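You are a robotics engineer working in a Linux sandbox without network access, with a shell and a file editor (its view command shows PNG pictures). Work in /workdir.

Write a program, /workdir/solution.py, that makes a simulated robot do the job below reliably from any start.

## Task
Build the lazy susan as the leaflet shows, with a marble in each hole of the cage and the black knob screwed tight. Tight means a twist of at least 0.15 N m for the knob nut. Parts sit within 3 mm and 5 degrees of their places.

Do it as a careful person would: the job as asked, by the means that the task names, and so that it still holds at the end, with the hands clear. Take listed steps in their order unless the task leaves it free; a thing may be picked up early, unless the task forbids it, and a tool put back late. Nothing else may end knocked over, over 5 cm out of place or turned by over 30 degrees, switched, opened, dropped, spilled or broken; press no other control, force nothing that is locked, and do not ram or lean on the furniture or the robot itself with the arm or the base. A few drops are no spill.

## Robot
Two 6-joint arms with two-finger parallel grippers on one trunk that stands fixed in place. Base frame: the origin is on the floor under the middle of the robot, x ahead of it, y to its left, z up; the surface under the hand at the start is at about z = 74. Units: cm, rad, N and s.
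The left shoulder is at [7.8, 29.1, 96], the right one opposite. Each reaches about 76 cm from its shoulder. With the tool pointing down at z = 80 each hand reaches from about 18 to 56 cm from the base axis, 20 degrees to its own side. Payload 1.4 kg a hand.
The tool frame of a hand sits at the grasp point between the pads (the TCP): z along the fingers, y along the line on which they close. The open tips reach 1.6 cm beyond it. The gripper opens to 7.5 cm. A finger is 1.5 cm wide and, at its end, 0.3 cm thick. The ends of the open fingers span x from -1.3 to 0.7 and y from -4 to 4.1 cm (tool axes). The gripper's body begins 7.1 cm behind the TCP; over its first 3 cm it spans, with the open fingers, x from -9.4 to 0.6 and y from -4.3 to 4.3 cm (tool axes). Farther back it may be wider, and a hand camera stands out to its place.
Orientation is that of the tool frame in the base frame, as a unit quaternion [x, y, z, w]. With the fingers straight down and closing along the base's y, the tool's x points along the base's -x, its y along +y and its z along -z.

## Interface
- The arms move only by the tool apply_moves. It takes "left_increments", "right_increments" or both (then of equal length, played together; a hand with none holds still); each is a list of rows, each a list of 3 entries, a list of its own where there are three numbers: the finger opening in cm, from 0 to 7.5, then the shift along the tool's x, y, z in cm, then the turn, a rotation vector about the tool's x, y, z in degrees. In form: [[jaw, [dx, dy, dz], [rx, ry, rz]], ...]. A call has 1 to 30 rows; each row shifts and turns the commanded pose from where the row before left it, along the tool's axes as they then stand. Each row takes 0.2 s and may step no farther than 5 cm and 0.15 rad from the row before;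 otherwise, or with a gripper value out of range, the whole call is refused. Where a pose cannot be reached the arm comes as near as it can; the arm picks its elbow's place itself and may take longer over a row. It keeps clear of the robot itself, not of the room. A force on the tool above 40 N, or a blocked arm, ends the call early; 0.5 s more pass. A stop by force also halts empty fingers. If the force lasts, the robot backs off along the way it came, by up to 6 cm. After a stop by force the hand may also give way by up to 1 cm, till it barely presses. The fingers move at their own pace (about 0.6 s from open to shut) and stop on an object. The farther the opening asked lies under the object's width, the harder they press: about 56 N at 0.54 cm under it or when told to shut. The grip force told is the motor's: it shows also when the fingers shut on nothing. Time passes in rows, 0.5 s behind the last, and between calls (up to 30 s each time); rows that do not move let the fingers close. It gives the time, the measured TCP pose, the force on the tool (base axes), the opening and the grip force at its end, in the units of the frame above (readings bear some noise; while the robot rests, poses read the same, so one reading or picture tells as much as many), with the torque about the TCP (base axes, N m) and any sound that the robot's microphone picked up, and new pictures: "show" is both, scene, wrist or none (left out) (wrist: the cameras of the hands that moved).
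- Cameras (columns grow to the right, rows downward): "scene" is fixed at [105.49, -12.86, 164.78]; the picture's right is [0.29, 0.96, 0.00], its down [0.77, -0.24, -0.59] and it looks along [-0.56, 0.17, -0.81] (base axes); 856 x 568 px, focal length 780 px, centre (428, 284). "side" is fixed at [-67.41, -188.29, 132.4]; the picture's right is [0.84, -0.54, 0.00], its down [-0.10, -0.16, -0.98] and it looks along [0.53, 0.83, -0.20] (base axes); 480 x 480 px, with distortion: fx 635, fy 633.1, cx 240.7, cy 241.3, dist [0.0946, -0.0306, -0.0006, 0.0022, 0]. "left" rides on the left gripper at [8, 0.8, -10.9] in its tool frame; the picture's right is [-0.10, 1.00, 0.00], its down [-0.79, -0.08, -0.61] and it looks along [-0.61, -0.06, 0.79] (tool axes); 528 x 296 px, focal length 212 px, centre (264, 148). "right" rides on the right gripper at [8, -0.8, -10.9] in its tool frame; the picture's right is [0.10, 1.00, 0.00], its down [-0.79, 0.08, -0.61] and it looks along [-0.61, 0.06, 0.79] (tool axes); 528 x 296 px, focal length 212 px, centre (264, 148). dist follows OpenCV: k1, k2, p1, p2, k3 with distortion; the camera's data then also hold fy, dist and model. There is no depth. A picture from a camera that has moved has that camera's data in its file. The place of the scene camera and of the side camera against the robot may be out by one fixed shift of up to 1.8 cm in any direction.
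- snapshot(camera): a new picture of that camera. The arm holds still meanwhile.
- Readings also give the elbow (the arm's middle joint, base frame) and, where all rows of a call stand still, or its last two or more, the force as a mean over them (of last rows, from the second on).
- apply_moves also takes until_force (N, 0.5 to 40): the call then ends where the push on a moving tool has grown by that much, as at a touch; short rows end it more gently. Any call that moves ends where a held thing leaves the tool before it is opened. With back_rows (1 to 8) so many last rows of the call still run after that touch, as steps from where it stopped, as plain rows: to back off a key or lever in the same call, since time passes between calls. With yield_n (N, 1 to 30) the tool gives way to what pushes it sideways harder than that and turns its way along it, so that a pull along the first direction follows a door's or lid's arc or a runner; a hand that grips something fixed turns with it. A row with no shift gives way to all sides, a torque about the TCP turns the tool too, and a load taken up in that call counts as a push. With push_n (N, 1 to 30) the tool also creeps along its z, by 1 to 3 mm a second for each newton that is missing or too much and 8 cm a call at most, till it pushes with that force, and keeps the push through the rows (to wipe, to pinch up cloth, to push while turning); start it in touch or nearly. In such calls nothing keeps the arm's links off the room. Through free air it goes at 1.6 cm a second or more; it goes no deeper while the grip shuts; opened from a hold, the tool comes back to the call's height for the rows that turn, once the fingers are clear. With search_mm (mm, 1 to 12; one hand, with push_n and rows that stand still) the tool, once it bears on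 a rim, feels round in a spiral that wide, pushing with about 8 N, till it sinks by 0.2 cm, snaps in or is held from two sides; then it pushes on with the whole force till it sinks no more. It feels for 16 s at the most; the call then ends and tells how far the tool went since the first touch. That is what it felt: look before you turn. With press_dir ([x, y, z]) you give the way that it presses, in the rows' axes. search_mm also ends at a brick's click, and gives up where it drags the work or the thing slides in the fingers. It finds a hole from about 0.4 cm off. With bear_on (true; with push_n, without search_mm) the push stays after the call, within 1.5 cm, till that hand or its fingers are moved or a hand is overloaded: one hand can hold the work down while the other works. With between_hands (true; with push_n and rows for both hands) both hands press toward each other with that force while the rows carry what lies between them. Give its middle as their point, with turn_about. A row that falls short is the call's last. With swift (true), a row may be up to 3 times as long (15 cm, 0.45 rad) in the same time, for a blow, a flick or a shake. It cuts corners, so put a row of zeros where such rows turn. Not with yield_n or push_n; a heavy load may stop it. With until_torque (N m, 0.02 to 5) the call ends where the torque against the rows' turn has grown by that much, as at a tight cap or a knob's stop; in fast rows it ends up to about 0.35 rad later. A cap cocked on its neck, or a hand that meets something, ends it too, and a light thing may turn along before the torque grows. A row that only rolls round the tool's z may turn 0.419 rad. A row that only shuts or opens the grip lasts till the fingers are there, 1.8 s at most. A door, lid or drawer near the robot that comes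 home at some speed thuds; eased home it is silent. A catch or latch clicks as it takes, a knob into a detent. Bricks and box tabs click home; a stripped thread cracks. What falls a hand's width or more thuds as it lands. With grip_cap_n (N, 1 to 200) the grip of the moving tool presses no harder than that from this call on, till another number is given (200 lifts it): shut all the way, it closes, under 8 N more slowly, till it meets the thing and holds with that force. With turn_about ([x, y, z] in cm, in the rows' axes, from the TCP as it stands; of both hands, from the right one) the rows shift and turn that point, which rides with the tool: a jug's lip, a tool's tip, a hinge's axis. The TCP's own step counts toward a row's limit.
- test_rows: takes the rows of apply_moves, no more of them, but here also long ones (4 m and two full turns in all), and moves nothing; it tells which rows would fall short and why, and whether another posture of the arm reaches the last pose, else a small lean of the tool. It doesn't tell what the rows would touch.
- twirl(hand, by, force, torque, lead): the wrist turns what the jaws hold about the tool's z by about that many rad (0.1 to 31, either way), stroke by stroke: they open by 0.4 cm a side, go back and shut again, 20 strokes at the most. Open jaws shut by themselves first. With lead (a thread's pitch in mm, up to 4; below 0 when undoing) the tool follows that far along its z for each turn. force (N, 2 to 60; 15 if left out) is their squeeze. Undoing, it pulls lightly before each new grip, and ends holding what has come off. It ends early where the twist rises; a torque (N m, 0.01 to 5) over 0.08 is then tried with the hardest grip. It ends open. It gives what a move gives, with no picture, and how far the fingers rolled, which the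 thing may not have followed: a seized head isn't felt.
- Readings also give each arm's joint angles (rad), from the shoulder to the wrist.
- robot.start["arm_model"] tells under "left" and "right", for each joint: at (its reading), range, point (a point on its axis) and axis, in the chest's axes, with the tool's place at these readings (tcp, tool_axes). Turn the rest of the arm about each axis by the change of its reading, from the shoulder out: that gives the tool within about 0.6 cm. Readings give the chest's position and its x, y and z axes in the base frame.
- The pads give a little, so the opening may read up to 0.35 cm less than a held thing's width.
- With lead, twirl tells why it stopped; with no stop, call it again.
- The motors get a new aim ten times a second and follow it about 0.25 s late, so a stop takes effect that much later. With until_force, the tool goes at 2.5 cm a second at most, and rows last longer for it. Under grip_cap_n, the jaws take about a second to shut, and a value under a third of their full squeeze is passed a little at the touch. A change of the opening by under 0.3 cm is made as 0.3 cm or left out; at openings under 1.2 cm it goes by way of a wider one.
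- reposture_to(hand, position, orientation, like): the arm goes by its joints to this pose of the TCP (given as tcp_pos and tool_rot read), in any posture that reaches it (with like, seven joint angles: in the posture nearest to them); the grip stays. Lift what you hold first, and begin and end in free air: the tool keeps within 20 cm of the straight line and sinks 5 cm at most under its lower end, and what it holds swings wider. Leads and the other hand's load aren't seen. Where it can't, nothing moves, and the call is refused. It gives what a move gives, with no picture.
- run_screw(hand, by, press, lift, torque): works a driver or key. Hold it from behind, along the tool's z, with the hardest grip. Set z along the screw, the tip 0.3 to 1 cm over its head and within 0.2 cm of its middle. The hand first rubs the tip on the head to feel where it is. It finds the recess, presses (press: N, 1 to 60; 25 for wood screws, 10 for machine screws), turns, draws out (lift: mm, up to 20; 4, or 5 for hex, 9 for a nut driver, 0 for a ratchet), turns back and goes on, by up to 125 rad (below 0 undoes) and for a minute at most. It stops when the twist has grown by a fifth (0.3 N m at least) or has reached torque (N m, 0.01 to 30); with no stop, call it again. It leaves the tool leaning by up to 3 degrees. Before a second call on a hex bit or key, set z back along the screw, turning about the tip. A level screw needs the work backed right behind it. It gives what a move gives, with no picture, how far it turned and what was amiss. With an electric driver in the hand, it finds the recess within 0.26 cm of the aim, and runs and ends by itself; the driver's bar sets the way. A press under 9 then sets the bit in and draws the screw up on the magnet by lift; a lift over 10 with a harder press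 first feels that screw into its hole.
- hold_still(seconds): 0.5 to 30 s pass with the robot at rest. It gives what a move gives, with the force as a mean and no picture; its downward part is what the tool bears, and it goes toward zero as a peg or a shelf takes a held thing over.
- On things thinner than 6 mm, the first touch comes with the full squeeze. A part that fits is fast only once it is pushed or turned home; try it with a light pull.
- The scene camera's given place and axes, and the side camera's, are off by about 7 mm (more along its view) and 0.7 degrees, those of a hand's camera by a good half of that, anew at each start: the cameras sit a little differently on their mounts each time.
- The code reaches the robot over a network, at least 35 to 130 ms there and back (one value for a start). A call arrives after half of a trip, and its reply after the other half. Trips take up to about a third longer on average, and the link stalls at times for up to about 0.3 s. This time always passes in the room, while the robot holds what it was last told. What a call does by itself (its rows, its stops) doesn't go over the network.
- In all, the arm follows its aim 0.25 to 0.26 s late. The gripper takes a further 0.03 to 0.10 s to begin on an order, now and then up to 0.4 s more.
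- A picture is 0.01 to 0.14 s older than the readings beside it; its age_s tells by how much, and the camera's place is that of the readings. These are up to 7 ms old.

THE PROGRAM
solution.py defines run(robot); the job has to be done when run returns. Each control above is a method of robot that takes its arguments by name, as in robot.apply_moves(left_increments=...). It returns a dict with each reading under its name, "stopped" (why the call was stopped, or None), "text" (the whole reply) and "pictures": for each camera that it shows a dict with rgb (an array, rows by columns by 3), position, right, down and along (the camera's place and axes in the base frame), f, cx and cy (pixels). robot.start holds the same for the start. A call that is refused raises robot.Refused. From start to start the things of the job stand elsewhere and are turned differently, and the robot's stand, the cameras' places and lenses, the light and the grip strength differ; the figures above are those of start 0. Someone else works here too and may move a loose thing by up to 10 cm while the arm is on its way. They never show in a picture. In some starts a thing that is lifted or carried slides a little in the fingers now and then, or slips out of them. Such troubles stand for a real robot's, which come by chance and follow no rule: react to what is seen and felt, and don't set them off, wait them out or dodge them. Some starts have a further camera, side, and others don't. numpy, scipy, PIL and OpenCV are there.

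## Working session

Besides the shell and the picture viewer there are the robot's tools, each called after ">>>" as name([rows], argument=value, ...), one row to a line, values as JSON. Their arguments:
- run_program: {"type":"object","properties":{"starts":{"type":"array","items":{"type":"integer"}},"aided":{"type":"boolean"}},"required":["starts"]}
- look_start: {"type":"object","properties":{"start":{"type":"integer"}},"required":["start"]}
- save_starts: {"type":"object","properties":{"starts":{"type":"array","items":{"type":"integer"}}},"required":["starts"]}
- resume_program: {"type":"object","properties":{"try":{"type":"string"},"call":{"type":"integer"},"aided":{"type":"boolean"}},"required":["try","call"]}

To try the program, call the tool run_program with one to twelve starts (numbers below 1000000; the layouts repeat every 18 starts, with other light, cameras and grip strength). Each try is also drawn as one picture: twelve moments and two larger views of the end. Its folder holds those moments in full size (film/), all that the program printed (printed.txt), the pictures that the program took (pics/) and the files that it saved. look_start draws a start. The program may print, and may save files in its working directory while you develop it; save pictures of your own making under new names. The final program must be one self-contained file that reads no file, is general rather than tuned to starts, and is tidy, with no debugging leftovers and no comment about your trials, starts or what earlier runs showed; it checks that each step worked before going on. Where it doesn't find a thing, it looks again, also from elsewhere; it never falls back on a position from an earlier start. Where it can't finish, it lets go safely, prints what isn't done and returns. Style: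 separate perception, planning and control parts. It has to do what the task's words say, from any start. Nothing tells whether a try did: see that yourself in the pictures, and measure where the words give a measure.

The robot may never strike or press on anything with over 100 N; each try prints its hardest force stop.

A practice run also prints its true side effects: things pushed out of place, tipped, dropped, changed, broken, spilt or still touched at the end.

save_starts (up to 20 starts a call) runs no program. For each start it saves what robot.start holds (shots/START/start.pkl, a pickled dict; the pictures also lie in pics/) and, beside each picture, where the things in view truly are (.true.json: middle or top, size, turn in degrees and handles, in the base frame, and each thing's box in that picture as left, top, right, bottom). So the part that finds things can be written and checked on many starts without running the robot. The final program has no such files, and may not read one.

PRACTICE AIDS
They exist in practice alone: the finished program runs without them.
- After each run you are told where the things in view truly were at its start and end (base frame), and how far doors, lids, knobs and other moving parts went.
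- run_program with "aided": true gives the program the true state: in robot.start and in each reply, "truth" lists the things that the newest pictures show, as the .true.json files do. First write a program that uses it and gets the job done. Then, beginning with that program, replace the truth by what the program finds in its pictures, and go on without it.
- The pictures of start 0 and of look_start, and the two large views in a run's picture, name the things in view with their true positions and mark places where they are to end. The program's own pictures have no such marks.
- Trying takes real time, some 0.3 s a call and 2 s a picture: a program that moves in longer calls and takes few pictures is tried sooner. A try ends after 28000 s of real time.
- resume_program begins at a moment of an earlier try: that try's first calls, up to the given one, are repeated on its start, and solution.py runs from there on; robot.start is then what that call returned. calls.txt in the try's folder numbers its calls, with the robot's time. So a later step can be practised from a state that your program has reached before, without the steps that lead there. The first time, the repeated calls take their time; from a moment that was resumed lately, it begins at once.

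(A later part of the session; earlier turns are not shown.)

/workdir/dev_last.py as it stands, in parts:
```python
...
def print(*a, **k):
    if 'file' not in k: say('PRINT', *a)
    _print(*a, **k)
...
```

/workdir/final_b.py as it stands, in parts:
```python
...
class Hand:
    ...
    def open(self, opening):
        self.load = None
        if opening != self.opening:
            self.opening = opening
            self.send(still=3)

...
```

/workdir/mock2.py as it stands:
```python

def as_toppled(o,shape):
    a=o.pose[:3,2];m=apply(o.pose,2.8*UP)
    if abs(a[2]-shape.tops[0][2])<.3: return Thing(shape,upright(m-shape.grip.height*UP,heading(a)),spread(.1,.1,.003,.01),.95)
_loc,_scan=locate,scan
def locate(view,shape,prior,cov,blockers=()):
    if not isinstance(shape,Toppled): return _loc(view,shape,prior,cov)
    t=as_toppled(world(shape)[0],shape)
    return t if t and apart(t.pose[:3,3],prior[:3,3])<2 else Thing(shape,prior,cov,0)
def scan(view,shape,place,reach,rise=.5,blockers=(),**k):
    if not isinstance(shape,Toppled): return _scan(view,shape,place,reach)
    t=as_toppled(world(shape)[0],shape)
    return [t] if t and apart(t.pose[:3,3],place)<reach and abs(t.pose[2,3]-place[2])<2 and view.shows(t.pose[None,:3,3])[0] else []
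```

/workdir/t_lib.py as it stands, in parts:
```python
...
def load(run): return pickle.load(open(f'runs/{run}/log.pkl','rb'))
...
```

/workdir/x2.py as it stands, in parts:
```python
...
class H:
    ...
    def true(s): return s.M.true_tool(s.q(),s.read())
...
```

```bash
cd /workdir && cat src/e_planning.py src/f_control.py
```

```text
# ---------------------------------------------------------------- planning

CRUISE_Z = TABLE_Z + BOLT_TIP + 1.8
# From an arm's foot: as far as it picks things up, and as far as it works from straight above.
FARTHEST, FARTHEST_WORK = 68.0, 44.5
# What comes lowest when a hand slants: the corner of the gripper's body, or the camera.
HAND_ENDS = [[-9.4, 0, -7.1], [9.5, 0, -10.5]]

# Views for learning an arm's errors: yaw from the bearing, tilt, side lean (degrees), aim to the side, distance.
CALIBRATION_VIEWS = [(0, 15, 0, 0, 33), (40, 10, 0, 0, 31), (30, 15, 0, -0.5, 31), (15, 15, 20, 0, 30),
                     (0, 35, 0, 0, 31), (-15, 15, -20, 0, 30), (-30, 15, 0, 0.5, 31), (-65, 0, 0, 0, 27),
                     (0, 0, 0, 0, 25)]
# Where to look for a bare place, from the middle of the table's near part.
SITE_VIEWS = [(0, -12, 0), (0, 12, 0), (-8, 0, 0)]
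# Two rounds of views over the table: bearing (degrees), distance from the arm's foot, tilt (degrees).
SURVEY_ROUNDS = [[(-28, 23, 0), (-22, 39, 4), (25, 39, 4), (32, 23, 0)],
                 [(45, 32, 5), (0, 46, 15), (-50, 34, 5), (0, 20, -10)]]


def lowest(tool, opening, load=None):
    """The height of the lowest point of the fingers and of what they hold."""
    points = apply(tool, np.concatenate(Fingers(opening).corners))
    if load:
        rim = load.shape.radius * circle(ALONG_X, ALONG_Y, 1, 1)[0]
        points = np.r_[points, apply(tool @ load.pose, rim)]
    return points[:, 2].min()


def backed(tool, distance):
    return tool @ make_pose([0, 0, -distance])


def gripping(thing, axes):
    """The tool pose with these axes that grips a thing."""
    grip = thing.shape.grip
    tool = make_pose(apply(thing.pose, grip.height * UP) - axes @ [-0.05, 0, grip.depth], axes)
    too_low = thing.pose[2, 3] + grip.floor - lowest(tool, grip.opening)
    return backed(tool, max(too_low, 0) / -axes[2, 2])


def surface_points(things):
    """Points on the upper rims of the things' solids."""
    rims = [apply(thing.pose, solid.outer * circle(ALONG_X, ALONG_Y, solid.outer, 0.5)[0] + solid.high * UP)
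            for thing in things for solid in thing.shape.solids]
    return np.concatenate([np.zeros((0, 3)), *rims])


def collides(tool, opening, points, margin):
    """Whether any of the points lies within a margin beside the fingers, the gripper's body or its camera."""
    x, y, z = apply(inverse(tool), points).T
    front = np.interp(z, [-4.4, 0.7, 1.6], [-4.6, -1.2, -0.3])
    thickness = np.interp(z, [-6, -4, -1.4, 1.6], [3.6, 1.8, 0.7, 0.3])
    beside = abs(y) - opening / 2
    finger = (z < 1.6) & (x > front - margin) & (x < 0.7 + margin) & (beside > -margin) & (beside < thickness + margin)
    body = (z < margin - 7.1) & (x > -9.4 - margin) & (x < 0.7 + margin) & (abs(y) < 4.5 + margin)
    camera = np.linalg.norm([x - 8, y, z + 10.9], axis=0) < 3 + margin
    return (finger | body | camera).any()


def finger_clutter(view, tool, thing):
    """How much of the way that the fingertips close along is crossed by sharp edges, such as a tray's wall."""
    shape = thing.shape
    way = np.linspace(shape.radius + 0.2, shape.grip.opening / 2 + 0.6, 12)
    points = apply(tool, [[x, side * y, z] for side in (-1, 1) for z, front in ((1.5, -0.7), (0.8, -1.3), (0, -1.9))
                          for x in np.linspace(front, 0.9, 9) for y in way])
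    drum = thing._replace(shape=Shape("", [Solid(0, shape.radius, 0, shape.height)], []))
    edges = view.clutter(points, sharp_only=True) * ~view.hides(points, [drum], 0.3)
    return edges.reshape(-1, len(way)).max(1).mean()


def crowding(model, tool, opening, points):
    """A cost for how near a tool pose comes to the points and to the robot's own body."""
    margins = ((0.1, 1.0), (0.5, 0.1), (1.0, 0.03))
    return (sum(weight * collides(tool, opening, points, margin) for margin, weight in margins)
            + sum(0.3 * (not model.clears_body(backed(tool, distance))) for distance in (0, 9.5)))


def repetition(tool, failed_yaws):
    """A cost for coming at a thing the way that has failed before."""
    return sum(0.5 * np.cos(yaw_of(tool) - yaw) ** 8 for yaw in failed_yaws)


def plan_grasp(model, thing, obstacles=(), view=None, failed_yaws=()):
    """The tool pose for gripping a thing that is within reach and clearest of what lies around; else None."""
    bearing, points, options = model.bearing(thing.pose[:3, 3]), surface_points(obstacles), []
    small = thing.shape in (MARBLE, WASHER, KNOB)
    for swing in np.arange(-105, 106, 15) * DEG if small else np.array([-15, 0, 15]) * DEG:
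        for tilt in np.arange(0, 49, 4) * DEG:
            sideways = thing.shape is MARBLE and tilt < 17 * DEG
            tool = gripping(thing, tool_axes(bearing, tilt, swing) if sideways else tool_axes(bearing + swing, tilt))
            if model.reaches(raised(tool, 2.5)):
                cost = 0.06 * abs(swing) + 0.15 * tilt + 0.2 * tilt * abs(swing)
                cost += crowding(model, tool, thing.shape.grip.opening, points) + repetition(tool, failed_yaws)
                options.append((cost + (0.6 * finger_clutter(view, tool, thing) if view and small else 0), tool))
                break
    return min(options, key=lambda option: option[0])[1] if options else None


def cheapest_slanted(model, options, floor):
    """Of (cost, tool pose) pairs, the cheapest pose in reach whose body and camera keep well over the floor."""
    for _, tool in sorted(options, key=lambda option: option[0]):
        way = [raised(tool, 2.5)] + [backed(tool, distance) for distance in (0, 2.5, 5, 7)]
        if apply(tool, HAND_ENDS)[:, 2].min() > floor + 1.5 and all(
                model.clears_body(moved(pose, -1.5 * ALONG_X)) and model.reaches(pose, 1.0) for pose in way):
            return tool
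    return None


def top_toward(thing, direction):
    """The direction of that top end of a toppled part which points the most this way."""
    return max(thing.shape.tops @ thing.pose[:3, :3].T, key=lambda top: top @ direction)


def plan_slanted_grasp(model, thing, obstacles, failed_yaws):
    """A grasp across a toppled part that comes from its top's side as far as it can, so as to stand it up."""
    points, options = surface_points(obstacles), []
    for yaw in model.bearing(thing.pose[:3, 3]) + np.arange(-108, 109, 6) * DEG:
        for tilt in np.arange(-32, 49, 8) * DEG:
            tool = gripping(thing, tool_axes(yaw, tilt))
            top = top_toward(thing, -tool[:3, 2])
            # The closing fingers turn a long part square to them.
            skew = abs(top @ tool[:3, 1])
            if skew < (0.8 if len(thing.shape.tops) > 1 else 0.3):
                cost = max(top @ tool[:3, 2], -0.6) + skew + 0.1 * abs(tilt) + repetition(tool, failed_yaws)
                options.append((cost + crowding(model, tool, thing.shape.grip.opening, points), tool))
    return cheapest_slanted(model, options, thing.pose[2, 3])


def plan_set_down(model, load, deck, obstacles):
    """The tool pose that stands a toppled load on a deck round the bolt, or else lays it there to be stood next."""
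    top, outward, points, options = top_toward(load, -UP), model.outward(deck), surface_points(obstacles), []
    middle, standing = apply(load.pose, load.shape.grip.height * UP), np.arctan2(-top[0], -top[2])
    for tilt in standing + np.array([0, -90, 90]) * DEG:
        height = Toppled.MIDDLE if tilt == standing else load.shape.part.radius
        for yaw in model.bearing(deck) + np.arange(-90, 91, 15) * DEG:
            axes = tool_axes(yaw, tilt)
            for way in circle(ALONG_X, ALONG_Y, 1, 1)[0]:
                tool = make_pose(deck + 6.2 * way + height * UP - axes @ middle, axes)
                cost = 0.2 * axes[:, 2] @ way - axes @ top @ (2 * UP + 0.3 * (way - outward))
                cost -= 0.3 * way @ outward * (tilt != standing)
                options.append((cost + crowding(model, tool, load.shape.grip.opening, points), tool))
    return cheapest_slanted(model, options, TABLE_Z + 1)


def carrying(load, target, yaw):
    """The tool pose, of about this yaw, that brings a held part to the target pose."""
    spin = yaw - yaw_of(target @ inverse(load.pose))
    return target @ upright(0, spin) @ inverse(load.pose)


def in_reach(model, pose):
    """The pose, drawn toward the arm's foot or pushed off the robot's body as far as it takes to get there."""
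    outward = model.outward(pose[:3, 3])
    way = -outward if model.clears_body(pose) else unit(outward + ALONG_X)
    shifted = (moved(pose, k * way) for k in range(13))
    return next((p for p in shifted if model.clears_body(p) and model.reaches(p, 0.7)), pose)


def glide(start, goal):
    """Poses along a straight line, turning about the vertical the way that doesn't wind the wrist up."""
    spin = yaw_of(goal) - yaw_of(start)
    rest = difference(moved(goal, 0, -spin * UP), start)
    count = int(max(np.linalg.norm(rest[:3]) / 3.0, abs(spin) / 0.13, np.linalg.norm(rest[3:]) / 0.13)) + 1
    return [moved(moved(start, f * rest[:3], f * rest[3:]), 0, f * spin * UP) for f in np.arange(1, count + 1) / count]


def route(model, start, goal, opening, load, height):
    """Poses that go up to a clear height, across and down to the goal."""
    def clear(pose):
        return in_reach(model, raised(pose, max(height - lowest(pose, opening, load), 0)))

    first, last = clear(start), clear(goal)
    return glide(start, first) + [clear(pose) for pose in glide(first, last)] + glide(last, goal)


def viewpoint(model, target, swing, tilt, lean, aside, distance):
    """A tool pose from which the camera shows the target above the fingers; None if there is none in reach."""
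    for k in (0, 1, -1, 2, -2, 3, -3, 4):
        axes = tool_axes(model.bearing(target) + swing * DEG, (tilt + 6 * k) * DEG) @ rotation([lean * DEG, 0, 0])
        eye = target - (distance + 2 * max(k, 0)) * axes @ model.mount[:3, :3] @ unit(np.array([aside, -0.25, 1]))
        tool = make_pose(eye - axes @ model.mount[:3, 3], axes)
        if lowest(tool, 7.5) > CRUISE_Z and model.clears_body(tool) and model.reaches(tool):
            return tool
    return None


def survey_poses(model, views):
    poses = [make_pose(model.foot * [1, 1, 0] + rotation(bearing * DEG * UP) @ [distance, 0, TABLE_Z + 21],
                       tool_axes(bearing * DEG, tilt * DEG)) for bearing, distance, tilt in views]
    return [pose for pose in poses if model.clears_body(pose) and model.reaches(pose, 0.5)]


def rest_pose(model, centre):
    """A pose out of the other hand's way, from which the camera shows the place of the work."""
    place = np.array([27.0, centre[1] + 33 * np.sign(model.foot[1]), TABLE_Z + 23])
    yaw = model.bearing(place) + np.clip(heading(centre - place) - model.bearing(place), -70 * DEG, 70 * DEG)
    return make_pose(place, tool_axes(yaw, 22 * DEG))


def choose_site(views, base, feet):
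    """A bare place on the table for the base, where both hands reach it from straight above."""
    spots = grid((ALONG_X, 14, 0.25), (ALONG_Y, 14, 0.25))
    radii = np.linalg.norm(spots, axis=1)
    weights = np.interp(radii, [10.3, 10.4, 14], [0.05, 0.004, 0])

    def cost(site):
        points = site + spots
        shown = np.array([view.shows(points, dark=True) & ~view.hides(points, [base], 1.2) for view in views])
        clutter = (0.01 + (shown * [view.clutter(points) for view in views]).sum(0)) / (0.1 + shown.sum(0))
        clutter *= apart(points.T, base.pose[:3, 3]) > 11
        distances = np.array([apart(site, foot) for foot in feet])
        return weights @ clutter + 0.1 * (np.maximum(distances - 39, 0) ** 2).sum()

    middle = np.mean(feet, 0) * [1, 1, 0] + [29, 0, TABLE_Z]
    sites = middle + grid((ALONG_X, 5, 1), (ALONG_Y, 12, 1.5))
    return min((site for site in sites if max(apart(site, foot) for foot in feet) < FARTHEST_WORK - 1), key=cost)


# ---------------------------------------------------------------- control

TOUCH_N = 10.0
STIFFNESS = 30.0  # N for each cm that the command lies beyond a touch
OUT_OF_REACH = "out of reach"


def askew(turn):
    """Whether a turn that is missing matters to a round part."""
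    return np.linalg.norm(turn * [1, 1, 0.4]) > 1.3 * DEG


class Mishap(Exception):
    """A step went wrong in a way that another attempt may mend."""


class Hand:
    """Moves one arm to true poses, works its fingers and takes its pictures.

    In `touched` it notes, by name, where each part last was between its fingers.
    """

    def __init__(self, robot, side, touched):
        self.robot, self.side, self.reply, self.touched = robot, side, robot.start, touched
        picture = robot.start["pictures"][side]
        axes = Rotation.from_matrix(np.array([picture["right"], picture["down"], picture["along"]]).T).as_matrix()
        self.given_mount = inverse(self.reading) @ make_pose(picture["position"], axes)
        self.model = ArmModel(robot.start, side, self.given_mount)
        self.mounts = []
        self.aim, self.opening = self.reading, min(self.read("grip_width"), 7.5)
        self.load = self.taken_at = self.stop = None

    def read(self, name):
        return self.reply[f"{self.side}_{name}"]

    @property
    def reading(self):
        return make_pose(self.read("tcp_pos"), Rotation.from_quat(self.read("tool_rot")).as_matrix())

    @property
    def joints(self):
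        return np.array(self.read("joint angles"))[JOINTS]

    @property
    def pose(self):
        return self.model.true_tool(self.joints, self.reading)

    @property
    def push(self):
        """How hard the tool presses down."""
        return self.reply.get(f"{self.side}_mean force", self.read("ft_force"))[2]

    def send(self, aims=(), still=1, step=3.0, **options):
        """Commands these poses, then some still rows; returns why the arm stopped early, if it did."""
        rows = []
        for aim in aims:
            change = difference(aim, self.aim)
            count = int(max(np.linalg.norm(change[:3]) / step, np.linalg.norm(change[3:]) / 0.145)) + 1
            for _ in range(count):
                shift, turn = (change / count).reshape(2, 3)
                axes = self.aim[:3, :3]
                rows.append([self.opening, (shift @ axes).tolist(), (turn @ axes / DEG).tolist()])
                self.aim = moved(self.aim, shift, turn)
        rows += [[self.opening, [0, 0, 0], [0, 0, 0]]] * still
        for first in range(0, len(rows), 30):
            self.reply = self.robot.apply_moves(**{f"{self.side}_increments": rows[first:first + 30]}, **options)
            self.stop = self.reply["stopped"] or (OUT_OF_REACH if OUT_OF_REACH in self.reply["text"] else None)
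            if self.stop:
                self.aim = self.reading
                break
        if self.load:
            shape = self.load.shape
            self.touched[shape.name] = self.pose[:3, 3]
            if self.read("grip_width") < 0.6 * shape.grip.width:
                self.load = None
                raise Mishap(f"the {shape.name} slipped out of the fingers")
        return self.stop

    def follow(self, poses, **options):
        """Goes through true poses, keeping the lead that the command has over the arm."""
        aims, joints = [], self.joints
        for pose in poses:
            reading, joints = self.model.as_read(pose, joints)
            if joints is None:
                raise Mishap(f"a pose is out of the {self.side} arm's reach")
            aims.append(moved(self.aim, *difference(reading, self.reading).reshape(2, 3)))
        return self.send(aims, **options)

    def move(self, goal, **options):
        if self.follow(glide(self.pose, goal), **options) and not self.is_near(goal):
            raise Mishap(f"the {self.side} arm stopped: {self.stop}")

    def travel(self, goal, height=CRUISE_Z):
        """Goes to a pose, or as near as the arm reaches, over everything that is lower than the height."""
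        goal = in_reach(self.model, goal)
        for _ in range(2):
            poses = route(self.model, self.pose, goal, self.read("grip_width"), self.load, height)
            if not self.follow(poses, step=3.2) or self.is_near(goal):
                return
            if self.stop != OUT_OF_REACH:
                break
        raise Mishap(f"the {self.side} arm stopped: {self.stop}")

    def is_near(self, goal):
        """Whether the arm, at the edge of its reach, has got near enough to a pose."""
        return self.stop == OUT_OF_REACH and np.linalg.norm(difference(goal, self.pose)[:3]) < 3

    @property
    def foot(self):
        """The pose that fine moves steer, in the tool frame: that of the held part, or else the tool's own."""
        return self.load.pose if self.load else np.eye(4)

    def miss(self, goal):
        return difference(goal @ self.foot, self.pose @ self.foot)

    def swing(self, shift):
        return self.model.swing(self.joints, (self.reading @ self.foot)[:3, 3], shift)

    def nudge(self, shift, turn=(0, 0, 0), step=1.0):
        return self.send([moved(self.aim @ self.foot, shift, turn) @ inverse(self.foot)], step=step)

    def creep(self, shift):
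        """Shifts by the big joints alone: they follow finely, whereas those of the wrist stick and slip."""
        return self.nudge(shift, self.swing(shift), step=0.5)

    def settle(self, goal, tolerance=0.1):
        """Works off what the soft joints leave between the tool and a goal close by."""
        for _ in range(7):
            shift, turn = self.miss(goal).reshape(2, 3)
            if np.linalg.norm(shift) < tolerance and not askew(turn) or self.push > TOUCH_N:
                break
            if askew(turn - self.swing(shift)):
                self.nudge(0.9 * shift, 0.8 * turn)
            else:
                self.creep(0.9 * shift)

    def advance(self, goal, direction=-UP, step=0.5, force=TOUCH_N, finely=False):
        """Steps along a line to the goal, or till the tool presses with this force; returns the way left."""
        for _ in range(40):
            shift, turn = self.miss(goal).reshape(2, 3)
            left = shift @ direction
            if left < 0.05 or self.push > force or self.stop not in (None, OUT_OF_REACH):
                break
            across, along = 0.6 * (shift - left * direction), min(step, left + 0.03) * direction
            if finely:
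                self.creep(across + along)
            else:
                self.nudge(across + along, self.swing(across) + 0.6 * turn * askew(turn), step=0.4)
        return left

    def ease(self):
        """Takes the push off the tool without lifting it."""
        for _ in range(5):
            if self.push < 5:
                break
            self.nudge(min((self.push - 2) / (1.3 * STIFFNESS), 0.5) * UP)

    def open(self, opening):
        self.load = None
        if opening != self.opening:
            self.opening = opening
            self.send(still=3)

    def shut(self, force):
        """Closes the fingers; returns how wide they stay."""
        self.opening = 0.0
        self.send(still=3, grip_cap_n=force)
        return self.read("grip_width")

    def look(self, learn_mount=False):
        """A view from where the hand is; open fingers in it can tell where the camera sits against them."""
        self.send(show="wrist")
        if not self.load and np.linalg.norm(difference(self.aim, self.reading)[3:]) > 2 * DEG:
            self.aim = self.reading
        picture, opening = self.reply["pictures"][self.side], self.read("grip_width")
        mount = measure_mount(picture, opening, self.given_mount) if learn_mount else None
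        if mount is not None:
            self.mounts.append(difference(mount, self.given_mount))
            self.model.mount = moved(self.given_mount, *np.median(self.mounts, 0).reshape(2, 3))
        camera, slope = self.model.correct(self.joints, self.reading)
        doubt = slope @ self.model.covariance @ slope.T + spread(0.1, 0.1, 0.2 * DEG, 0.2 * DEG)
        return View(picture, camera, doubt, self.pose, opening)

    def look_from(self, poses):
        """Views from each of these poses; None stands for one that is out of reach."""
        views = []
        for pose in poses:
            if pose is not None:
                self.travel(pose)
                views.append(self.look())
        return views

    def carried(self):
        """What the fingers hold, in the base frame."""
        return [self.load._replace(pose=self.pose @ self.load.pose)] if self.load else []
```

```bash
cd /workdir && ls runs | tail -30 | tr '\n' ' '; d=$(ls -d runs/*start6013* | head -1); echo; echo $d; ls $d; sed -n 434,440p $d/calls.txt | cut -c1-400; grep -il "thud\|sound" runs/*/calls.txt runs/*/say.txt runs/*/printed.txt | wc -l; cat dev.py
```

```text
037_start5007 037_start5008 037_start5009 037_start5010 037_start5011 037_start5012 037_start5013 037_start5014 037_start5015 038_start5009 038_start5012 039_start5016 039_start5017 039_start5018 039_start5019 039_start5020 039_start5021 039_start6013 039_start6016 039_start6018 039_start6021 039_start6023 039_start6027 040_start6013 041_start6013 042_start6013 043_start6013 044_start6013 045_start6013 046_start6013 
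runs/039_start6013
calls.txt
film
film.png
pics
printed.txt
solution.py
434 755.9 s apply_moves
435 757.0 s apply_moves
436 758.0 s apply_moves
437 759.1 s apply_moves
438 760.1 s apply_moves
439 761.1 s apply_moves
440 762.1 s apply_moves
17
# ---- development hooks
import pickle, sys, time, traceback
np.set_printoptions(precision=2, suppress=True, linewidth=220)
_NAMES = {'base': 'turntable base', 'stack': 'turntable base', 'bush': 'bush', 'cage': 'marble cage', 'marble': 'marble', 'top': 'turntable top', 'washer': 'thick washer', 'knob': 'knob nut'}
_D = dict(views=[], fits=[], truth=[], t=0, calls=0, depth=0, job=None)
_F = open('say.txt', 'w')
def say(*a): print('%6.1f c%d' % (_D['t'], _D['calls']), *a, file=_F, flush=True)
def _caller(skip=('send', 'nudge', 'follow', 'w', '_caller', 'apply_moves', '<lambda>', '<genexpr>', '<listcomp>'), n=3):
    return '<'.join([f.name for f in traceback.extract_stack()[::-1] if f.name not in skip][:n])
def _truth(shape, pose, T=None):
    ts = [t for t in (T or _D['truth']) if t['name'] == _NAMES.get(shape.name)]
    if not ts: return ''
    h = 9.6 if shape.name == 'stack' else shape.height
    c = apply(pose, [0, 0, h / 2]); t = min(ts, key=lambda t: np.linalg.norm(c - t['centre']))
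    return 'err %s tilt %s/%.1f' % (c - t['centre'], t['tilt'], lean_of(pose) / DEG)
class _Robot:
    def __init__(s, r): s.r = r; s.start = r.start; s.Refused = r.Refused
    def apply_moves(s, **kw):
        rep = s.r.apply_moves(**kw); side = 'left' if 'left_increments' in kw else 'right'; rows = kw[side + '_increments']
        _D['t'] = rep['time_s']; _D['calls'] += 1
        if rep.get('pictures') and 'truth' in rep: _D['truth'] = rep['truth']
        h = [h for h in _D['job'].hands if h.side == side][0]; old = h.reply; h.reply = rep
        extra = [l for l in rep['text'].split('\n') if not l.startswith(('left_', 'right_', 'chest', 'time', 'right j', 'left j', 'truth', 'taken'))]
        P = h.pose
        say(' .', side[0], _caller(), 'n', len(rows), 'p', P[:3, 3], 'yt %.0f %.0f' % (yaw_of(P) / DEG, np.arccos(-P[2, 2]) / DEG), 'lag', difference(h.reading, h.aim)[:3], 'F', np.array(rep[side + '_ft_force']), 'Tz', rep[side + '_torque'][2], 'w', rep[side + '_grip_width'], ' '.join(extra)[:300])
        extra = [l for l in extra if not l.startswith('stops so far')]
        if extra: say('EXTRA', ' | '.join(extra)[:400])
        h.reply = old
        return rep
_look = Hand.look
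def look(s, *a, **k):
    v = _look(s, *a, **k); p = s.reply['pictures'][s.side]; v.index = len(_D['views'])
    _D['views'].append(dict(jpg=cv2.imencode('.png', p['rgb'])[1], f=p['f'], cx=p['cx'], cy=p['cy'], camera=v.camera, doubt=v.doubt, tool=v.tool, opening=v.opening, side=s.side, truth=s.reply.get('truth'), tag=_caller(('look', '_caller')), t=_D['t'], call=_D['calls'], joints=s.joints, reading=s.reading))
    say('LOOK', v.index, s.side, _D['views'][-1]['tag']); return v
Hand.look = look
def _plain(x):
    if isinstance(x, Toppled): return ('P', x.name, TOPPLED[BUSH if x.name == 'bush' else KNOB].index(x))
    if isinstance(x, Shape): return ('S', x.name, [tuple(s) for s in x.solids], [(type(f).__name__, tuple(f)) for f in x.features], x.paint and tuple(x.paint), x.silhouette)
    if isinstance(x, Thing): return ('T', _plain(x.shape), *x[1:])
    if isinstance(x, (list, tuple)): return [_plain(y) for y in x]
    return None if callable(x) else x
def _wrap(name):
    f = globals()[name]
    def w(view, *a, **k):
        _D['depth'] += 1; t0 = time.process_time()
        try: r = f(view, *a, **k)
        finally: _D['depth'] -= 1
        if (_D['depth'] == 0 or name == 'scan') and not _D.get('quiet'):
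            _D['fits'].append((view.index, name, _plain(a), {q: _plain(x) for q, x in k.items()}, _plain(r)))
            sh = a[0] if isinstance(a[0], Shape) else a[0].shape
            if not r and name != 'scan': say('FIT', view.index, name, sh.name, 'NONE')
            for x in (r if isinstance(r, list) else [r] if r else []):
                P = view.tool @ x.pose if name == 'measure_load' else x.pose
                say('FIT', view.index, name, sh.name + ('~%.0f' % (heading(P[:3, 0]) / DEG) if isinstance(sh, Toppled) and sh.tops[0][0] else '~~' if isinstance(sh, Toppled) else ''), P[:3, 3], 'sup %.2f' % x.support, 'sd', np.sqrt(np.diag(x.covariance))[:3], _truth(sh, P), ('moved %s %s' % (difference(x.pose, a[0].pose)[:3], difference(x.pose, a[0].pose)[3:] / DEG)) if name == 'measure_load' else '', '%.1fs' % (time.process_time() - t0))
        return r
    globals()[name] = w
for _n in ('recognise', 'scan', 'find_again', 'measure_load'): _wrap(_n)
_init = Job.__init__
def _jinit(s, r): _init(s, r); _D['job'] = s
Job.__init__ = _jinit
_print = print
def print(*a, **k):
    if 'file' not in k: say('PRINT', *a)
    _print(*a, **k)
_run = run
def run(robot):
    t0 = time.time()
    try: _run(_Robot(robot))
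    except Exception: say(traceback.format_exc()); _print(traceback.format_exc()[-600:])
    finally:
        say('END real %.0f cpu %.0f views %d' % (time.time() - t0, time.process_time(), len(_D['views'])))
        for h in _D['job'].hands: say('ERRORS', h.side, h.model.errors[:10] / DEG, h.model.errors[10:13], h.model.errors[13:16] / DEG, h.model.errors[16:19], h.model.errors[19:] / DEG, h.model.origin, difference(h.model.mount, h.given_mount)[:3])
        pickle.dump(dict(views=_D['views'], fits=_D['fits']), open('log.pkl', 'wb'))
_fs = find_stance
def find_stance(views, part, place):
    t0 = time.process_time(); _D['depth'] += 1; _D['quiet'] = True
    try: r = _fs(views, part, place)
    finally: _D['depth'] -= 1; _D['quiet'] = False
    _D['fits'].append((-1, 'stance', [v.index for v in views], dict(part=part.name, place=place), _plain(r)))
    ts = [t for v in views for t in _D['views'][v.index]['truth'] or [] if t['name'] == _NAMES[part.name]]
    say('STANCE', [v.index for v in views], part.name, 'at', place, 'NONE' if not r else '%d %s hd %.0f lean %.0f sup %.2f' % (stances(part).index(r.shape), r.pose[:3, 3], heading(r.pose[:3, 0]) / DEG, lean_of(r.pose) / DEG, r.support), ts and 'true %s tilt %s' % (ts[0]['centre'], ts[0]['tilt']), '%.1fs' % (time.process_time() - t0))
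    return r
```

```bash
cd /workdir; cat peek.py
```

```text
import numpy as np
def run(robot):
    s=robot.start
    print([s['left_'+k] for k in ('tcp_pos','ft_force','torque')], s['time_s'], [l for l in s['text'].split('\n') if 'sound' in l or 'heard' in l])
    r=robot.apply_moves(right_increments=[[7.5,[0,0,0],[0,0,0]]], show='both')
    print(r['left_tcp_pos'], r['left_ft_force'], [(t['name'][-4:],t['centre'],t['tilt']) for t in r['truth'] if t['name'] in ('turntable top','marble','marble cage','bush','turntable base')])
```

```bash
cd /workdir && grep -ih "thud\|sound\|heard" runs/*/say.txt runs/*/printed.txt | grep -v EXTRA | sed -E 's/ +/ /g' | grep -oiE "(sound|heard|thud).{0,100}" | sort | uniq -c | sort -rn | head; grep -il "thud\|sound\|heard" runs/*/say.txt runs/*/printed.txt | tr '\n' ' '; echo; for i in 040 041 042 043 044 045 046; do echo == $i; head -c 700 runs/${i}_start6013/printed.txt; done; python - <<'E'
import json,glob,collections
c=collections.Counter()
for s in range(18):
    T=json.load(open(glob.glob(f'shots/{s}/pics/*scene.true.json')[0]))
    T=T if isinstance(T,list) else T.get('things')
    c[tuple(sorted(collections.Counter(t['name'] for t in T).items()))]+=1
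for k,v in c.items(): print(v,k)
E
```

```text
     23 heard: thud
      2 heard: thud, thud
runs/017_start0/say.txt runs/030_start3006/say.txt runs/030_start3007/say.txt runs/030_start3009/say.txt runs/030_start3010/say.txt runs/030_start3011/say.txt runs/030_start3013/say.txt runs/030_start3014/say.txt runs/030_start3016/say.txt runs/031_start3006/say.txt runs/031_start3007/say.txt runs/031_start3009/say.txt runs/031_start3010/say.txt runs/031_start3011/say.txt runs/031_start3012/say.txt runs/031_start3014/say.txt runs/031_start3017/say.txt 
== 040
{'left_tcp_pos': [31.3, -5.32, 81.91], 'left_tool_rot': [0.502, 0.857, -0.052, 0.099], 'left_ft_force': [0.1, 0.0, -1.5], 'left_torque': [0.05, 0.01, -0.01], 'left_grip_width': 4.22, 'left_gripper_force': 54.3} 767.1 None None
[1.3, -1.6, -1.5] 4.22 [('e cage', [30.8, -5.6, 77.1], 0), ('marble', [71.3, -29.9, 75.1], 125), ('marble', [-7.4, -51.1, 1.1], 68), ('marble', [35.5, -1.7, 77.1], 85), ('marble', [39.2, -55.6, 75.1], 56), ('marble', [29.8, 0.6, 77.1], 4), ('marble', [71.3, -2.3, 75.1], 56), ('le top', [30.8, -5.6, 80.1], 1)]
== 041
{'left_tcp_pos': [31.28, -5.25, 85.1], 'left_tool_rot': [0.503, 0.857, -0.053, 0.103], 'left_ft_force': [-0.4, 1.1, -6.0], 'left_torque': [0.02, 0.0, -0.05], 'left_grip_width': 4.22, 'left_gripper_force': 54.3} 751.5 None None
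[0.7, -0.4, -5.7] 4.22 [('e cage', [30.6, -5.6, 77.0], 0), ('marble', [30.2, -11.7, 77.1], 2), ('marble', [25.5, -2.0, 77.1], 1), ('marble', [36.3, -2.8, 77.1], 1), ('marble', [25.1, -8.2, 77.1], 5), ('marble', [31.0, 0.7, 77.1], 1), ('marble', [35.7, -9.0, 77.1], 0), ('le top', [30.7, -5.5, 83.3], 1)]
== 042
{'left_tcp_pos': [31.23, -5.37, 84.61], 'left_tool_rot': [0.502, 0.857, -0.053, 0.098], 'left_ft_force': [-5.9, 8.3, -2.6], 'left_torque': [-0.01, -0.04, -0.02], 'left_grip_width': 4.22, 'left_gripper_force': 54.3} 759.1 None None
[-4.5, 5.5, -3.1] 4.22 [('e cage', [30.8, -5.6, 77.1], 0), ('marble', [48.5, -18.7, 75.1], 110), ('marble', [21.4, -17.7, 75.3], 70), ('marble', [36.1, -27.4, 75.1], 16), ('marble', [46.1, -4.3, 75.2], 87), ('le top', [30.8, -5.7, 82.8], 1)]
== 043
[[31.34, -5.44, 84.94], [-4.8, 7.3, -3.6], [0.0, -0.02, -0.06]] 757.0 []
[31.34, -5.44, 84.94] [-3.4, 5.6, -3.3] [('base', [30.6, -5.6, 78.8], 0), ('cage', [30.6, -5.6, 77.0], 0), ('rble', [30.2, -11.7, 77.1], 2), ('rble', [25.5, -2.0, 77.1], 1), ('rble', [25.1, -8.2, 77.1], 5), ('rble', [35.7, -9.0, 77.1], 0), (' top', [30.9, -5.7, 83.2], 1)]
== 044
[[31.21, -5.26, 84.73], [1.2, -1.5, -1.6], [0.08, 0.0, -0.05]] 758.0 []
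[31.21, -5.26, 84.73] [2.1, -2.6, -1.5] [('base', [30.6, -5.6, 78.8], 0), ('cage', [30.6, -5.6, 77.0], 0), ('rble', [30.2, -11.7, 77.1], 2), ('rble', [25.5, -2.0, 77.1], 1), ('rble', [25.1, -8.2, 77.1], 5), ('rble', [35.7, -9.0, 77.1], 0), (' top', [30.7, -5.5, 83.0], 1)]
== 045
thrown at 1
== 046
16 (('bush', 1), ('knob nut', 1), ('marble', 6), ('marble cage', 1), ('marble tray', 1), ('thick washer', 1), ('turntable base', 1), ('turntable top', 1), ('turntable tray', 1), ('yellow t-shirt', 1))
1 (('bush', 1), ('knob nut', 1), ('marble', 6), ('marble cage', 1), ('marble tray', 1), ('thick washer', 1), ('turntable base', 1), ('turntable top', 1), ('turntable tray', 1))
1 (('bush', 1), ('knob nut', 1), ('marble', 6), ('marble cage', 1), ('thick washer', 1), ('turntable base', 1), ('turntable top', 1), ('turntable tray', 1), ('yellow t-shirt', 1))
```

```bash
cd /workdir && cat st2.py; cat mock.py | head -60; cat mm.sh; ls runs/*/log.pkl | wc -l
```

```text
"""support of true / false fits by shape and stage"""
from lv import *
import os,collections
S=collections.defaultdict(list)
for d in sorted(sum((glob.glob(f'runs/{p}*') for p in sys.argv[1:]),[])):
    run=os.path.basename(d);L=log(run)
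    for j,n,a,k,r in L['fits']:
        e=L['views'][j];r=unplain(r)
        for x in (r if isinstance(r,list) else [r] if r else []):
            name=x.shape.name;nm={s.name:k for k,s in NAMES.items()}.get(name,'turntable base')
            P=e['tool']@x.pose if n=='measure_load' else x.pose
            ts=[t for t in e['truth'] if t['name']==nm]
            ok=bool(ts) and min(apart(t['centre'],P[:3,3]) for t in ts)<2.6
            S[name,e['tag'].split('<')[0][:9]+'/'+n[:4],ok].append((x.support,run[9:],j))
for k in sorted(S):
    s=sorted(S[k]);v=np.array([x[0] for x in s])
    print(k[0],k[1],'T' if k[2] else 'FALSE',len(v),'min %.2f p10 %.2f med %.2f max %.2f'%(v[0],np.percentile(v,10),np.median(v),v[-1]),' '.join('%s:%d'%x[1:] for x in (s[:2] if k[2] else s[-3:])))
"""offline logic test: mock.py layout [event ...]; events: slip:NAME[:lying|:upside] , move:PHASE:dx:dy"""
import sys,pickle,json,glob,os
k=sys.argv[1];EV=[e.split(':') for e in sys.argv[2:]]
exec(open('solution.py').read() if os.environ.get('HOOKS') else open('solution.py').read().split('# ---- development hooks')[0])
np.set_printoptions(precision=2,suppress=True,linewidth=200)
start=pickle.load(open(f'shots/{k}/start.pkl','rb'))
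NM={'turntable base':BASE,'bush':BUSH,'marble cage':CAGE,'marble':MARBLE,'turntable top':TOP,'thick washer':WASHER,'knob nut':KNOB}
T=json.load(open(glob.glob(f'shots/{k}/pics/*scene.true.json')[0]));T=T if isinstance(T,list) else T['things']
class O:
    def __init__(s,shape,pose): s.shape,s.pose,s.on=shape,pose,False
W=[O(NM[t['name']],upright(np.array(t['centre'])-[0,0,NM[t['name']].height/2],t['yaw']*DEG)) for t in T if t['name'] in NM]
base=[o for o in W if o.shape is BASE][0];rng=np.random.default_rng(int(os.environ.get('SEED',0)))
def shift_base(G):
    for o in W:
        if o is base or o.on: o.pose=G@o.pose
class Robot:
    Refused=type('Refused',(Exception,),{})
    def __init__(s):
        s.start=start;s.rep=dict(start);s.h={};s.t=0;s.n=0;s.turn=0
        for side in ('left','right'):
            P=make_pose(start[side+'_tcp_pos'],Rotation.from_quat(start[side+'_tool_rot']).as_matrix())
            s.h[side]=dict(cmd=P,P=P,M=ArmModel(start,side,np.eye(4)),q=np.array(start[side+'_joint angles'])[JOINTS],o=None,w=7.5)
    def floor(s,o,P):
        d=apart(P[:3,3],base.pose[:3,3]);b=base.pose[2,3]
        if o is base: return 74
        if o.shape is MARBLE or lean_of(P)>.5: return -99
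        if 3<d<9: return b+(5.4 if any(x.on and x.shape is TOP for x in W) else 2)
        if d<0.15 or (d<.5 and o.pose[2,3]<b+ENTRIES[o.shape]-.1): return b+(9.15-s.turn/360*.125 if o.shape is KNOB else SEATS[o.shape])
        return b+ENTRIES[o.shape] if d<1.6 else 74
    def apply_moves(s,show=None,**kw):
        side='left' if 'left_increments' in kw else 'right';h=s.h[side];rows=kw[side+'_increments'];assert 0<len(rows)<=30
        text='';stop=None;F=0;Tz=.08;s.n+=1
        for jaw,d,r in rows:
            assert 0<=jaw<=7.5 and np.linalg.norm(d)<=5 and np.linalg.norm(r)*DEG<=.15,(jaw,d,r)
            h['cmd']=h['cmd']@make_pose(d,rotation(np.array(r)*DEG));s.t+=.2;P=h['cmd'];o=h['o']
            if o:
                Q=P@h['rel'];pen=max(s.floor(o,Q)-Q[2,3],0);F=30*pen;P=raised(P,pen)
            q=h['M'].solve(P,h['q'])
            if q is None or not h['M'].clears_body(moved(P,[1.5,0,0])): text='out of reach';continue
            if o:
                if o is base: shift_base(P@h['rel']@np.linalg.inv(o.pose))
                else: o.pose=P@h['rel']
                if o.shape is KNOB and apart(o.pose[:3,3],base.pose[:3,3])<.5 and o.pose[2,3]<83.3: s.turn+=(yaw_of(h['P'])-yaw_of(P))/DEG;Tz=.08+max(s.turn-2300,0)*.012
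                for e in EV:
                    if e[0]=='slip' and e[1]==o.shape.name and o.pose[2,3]>(78 if o is base else 84):
                        e[0]='done';h['o']=None;h['w']=0;stop='left the tool';p=np.r_[o.pose[:2,3]+[-3,2],74];o.pose=upright(p);print('  [slip]',o.shape.name,p)
                        if e[2:]==['lying']: o.pose=make_pose(p+[0,0,1.0 if o.shape is BUSH else 1.73],rotation(rng.uniform(-3,3)*UP)@rotation([0,90*DEG,0]))
                        if e[2:]==['upside']: o.pose=make_pose(p+[0,0,o.shape.height],rotation([0,np.pi,0]))
            h['P'],h['q']=P,q
            if jaw>0:
                if h['o']: s.drop(h['o'])
                h['o']=None;h['w']=jaw
            elif not h['o'] and h['w']>0:
                def dist(o):
                    ax=apply(inverse(P)@o.pose,np.linspace(0,o.shape.height,20)[:,None]*UP);return np.linalg.norm(ax-[0,0,.7],axis=1).min()+.3*o.on*(o.shape is not KNOB)+.1*(o is base)
                o=min(W,key=dist);h['w']=0
                if dist(o)<1.0 and abs(o.pose[2,2])<.3:
                    a=o.pose[:3,2];y=P[:3,1];m=apply(o.pose,2.8*UP);n=unit(a-(a@y)*y);o.pose=make_pose(m)@make_pose(0,rotation(unit(np.cross(a,n))*np.arccos(min(1,a@n))))@make_pose(-m)@o.pose;print('  [grip lying] skew %.2f yaw %.0f tilt %.0f'%(a@y,yaw_of(P)/DEG,np.arcsin(-P[2,0])/DEG))
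                if dist(o)<1.0: h['o'],h['rel'],h['w']=o,inverse(P)@o.pose,o.shape.grip.width;o.on=False
            if stop or Tz>.4 and 'until_torque' in kw: stop=stop or 'torque';break
#!/bin/bash
# mm.sh "seed layout events" ... : two mocks at a time
printf '%s\n' "$@" | xargs -P2 -I{} bash -c 'set -- {}; s=$1; shift; o=$(SEED=$s OMP_NUM_THREADS=1 python mock.py "$@" 2>&1 | cut -c1-130 | uniq -c | tail -n 12); echo "== $s $*"; echo "$o"'
145
```

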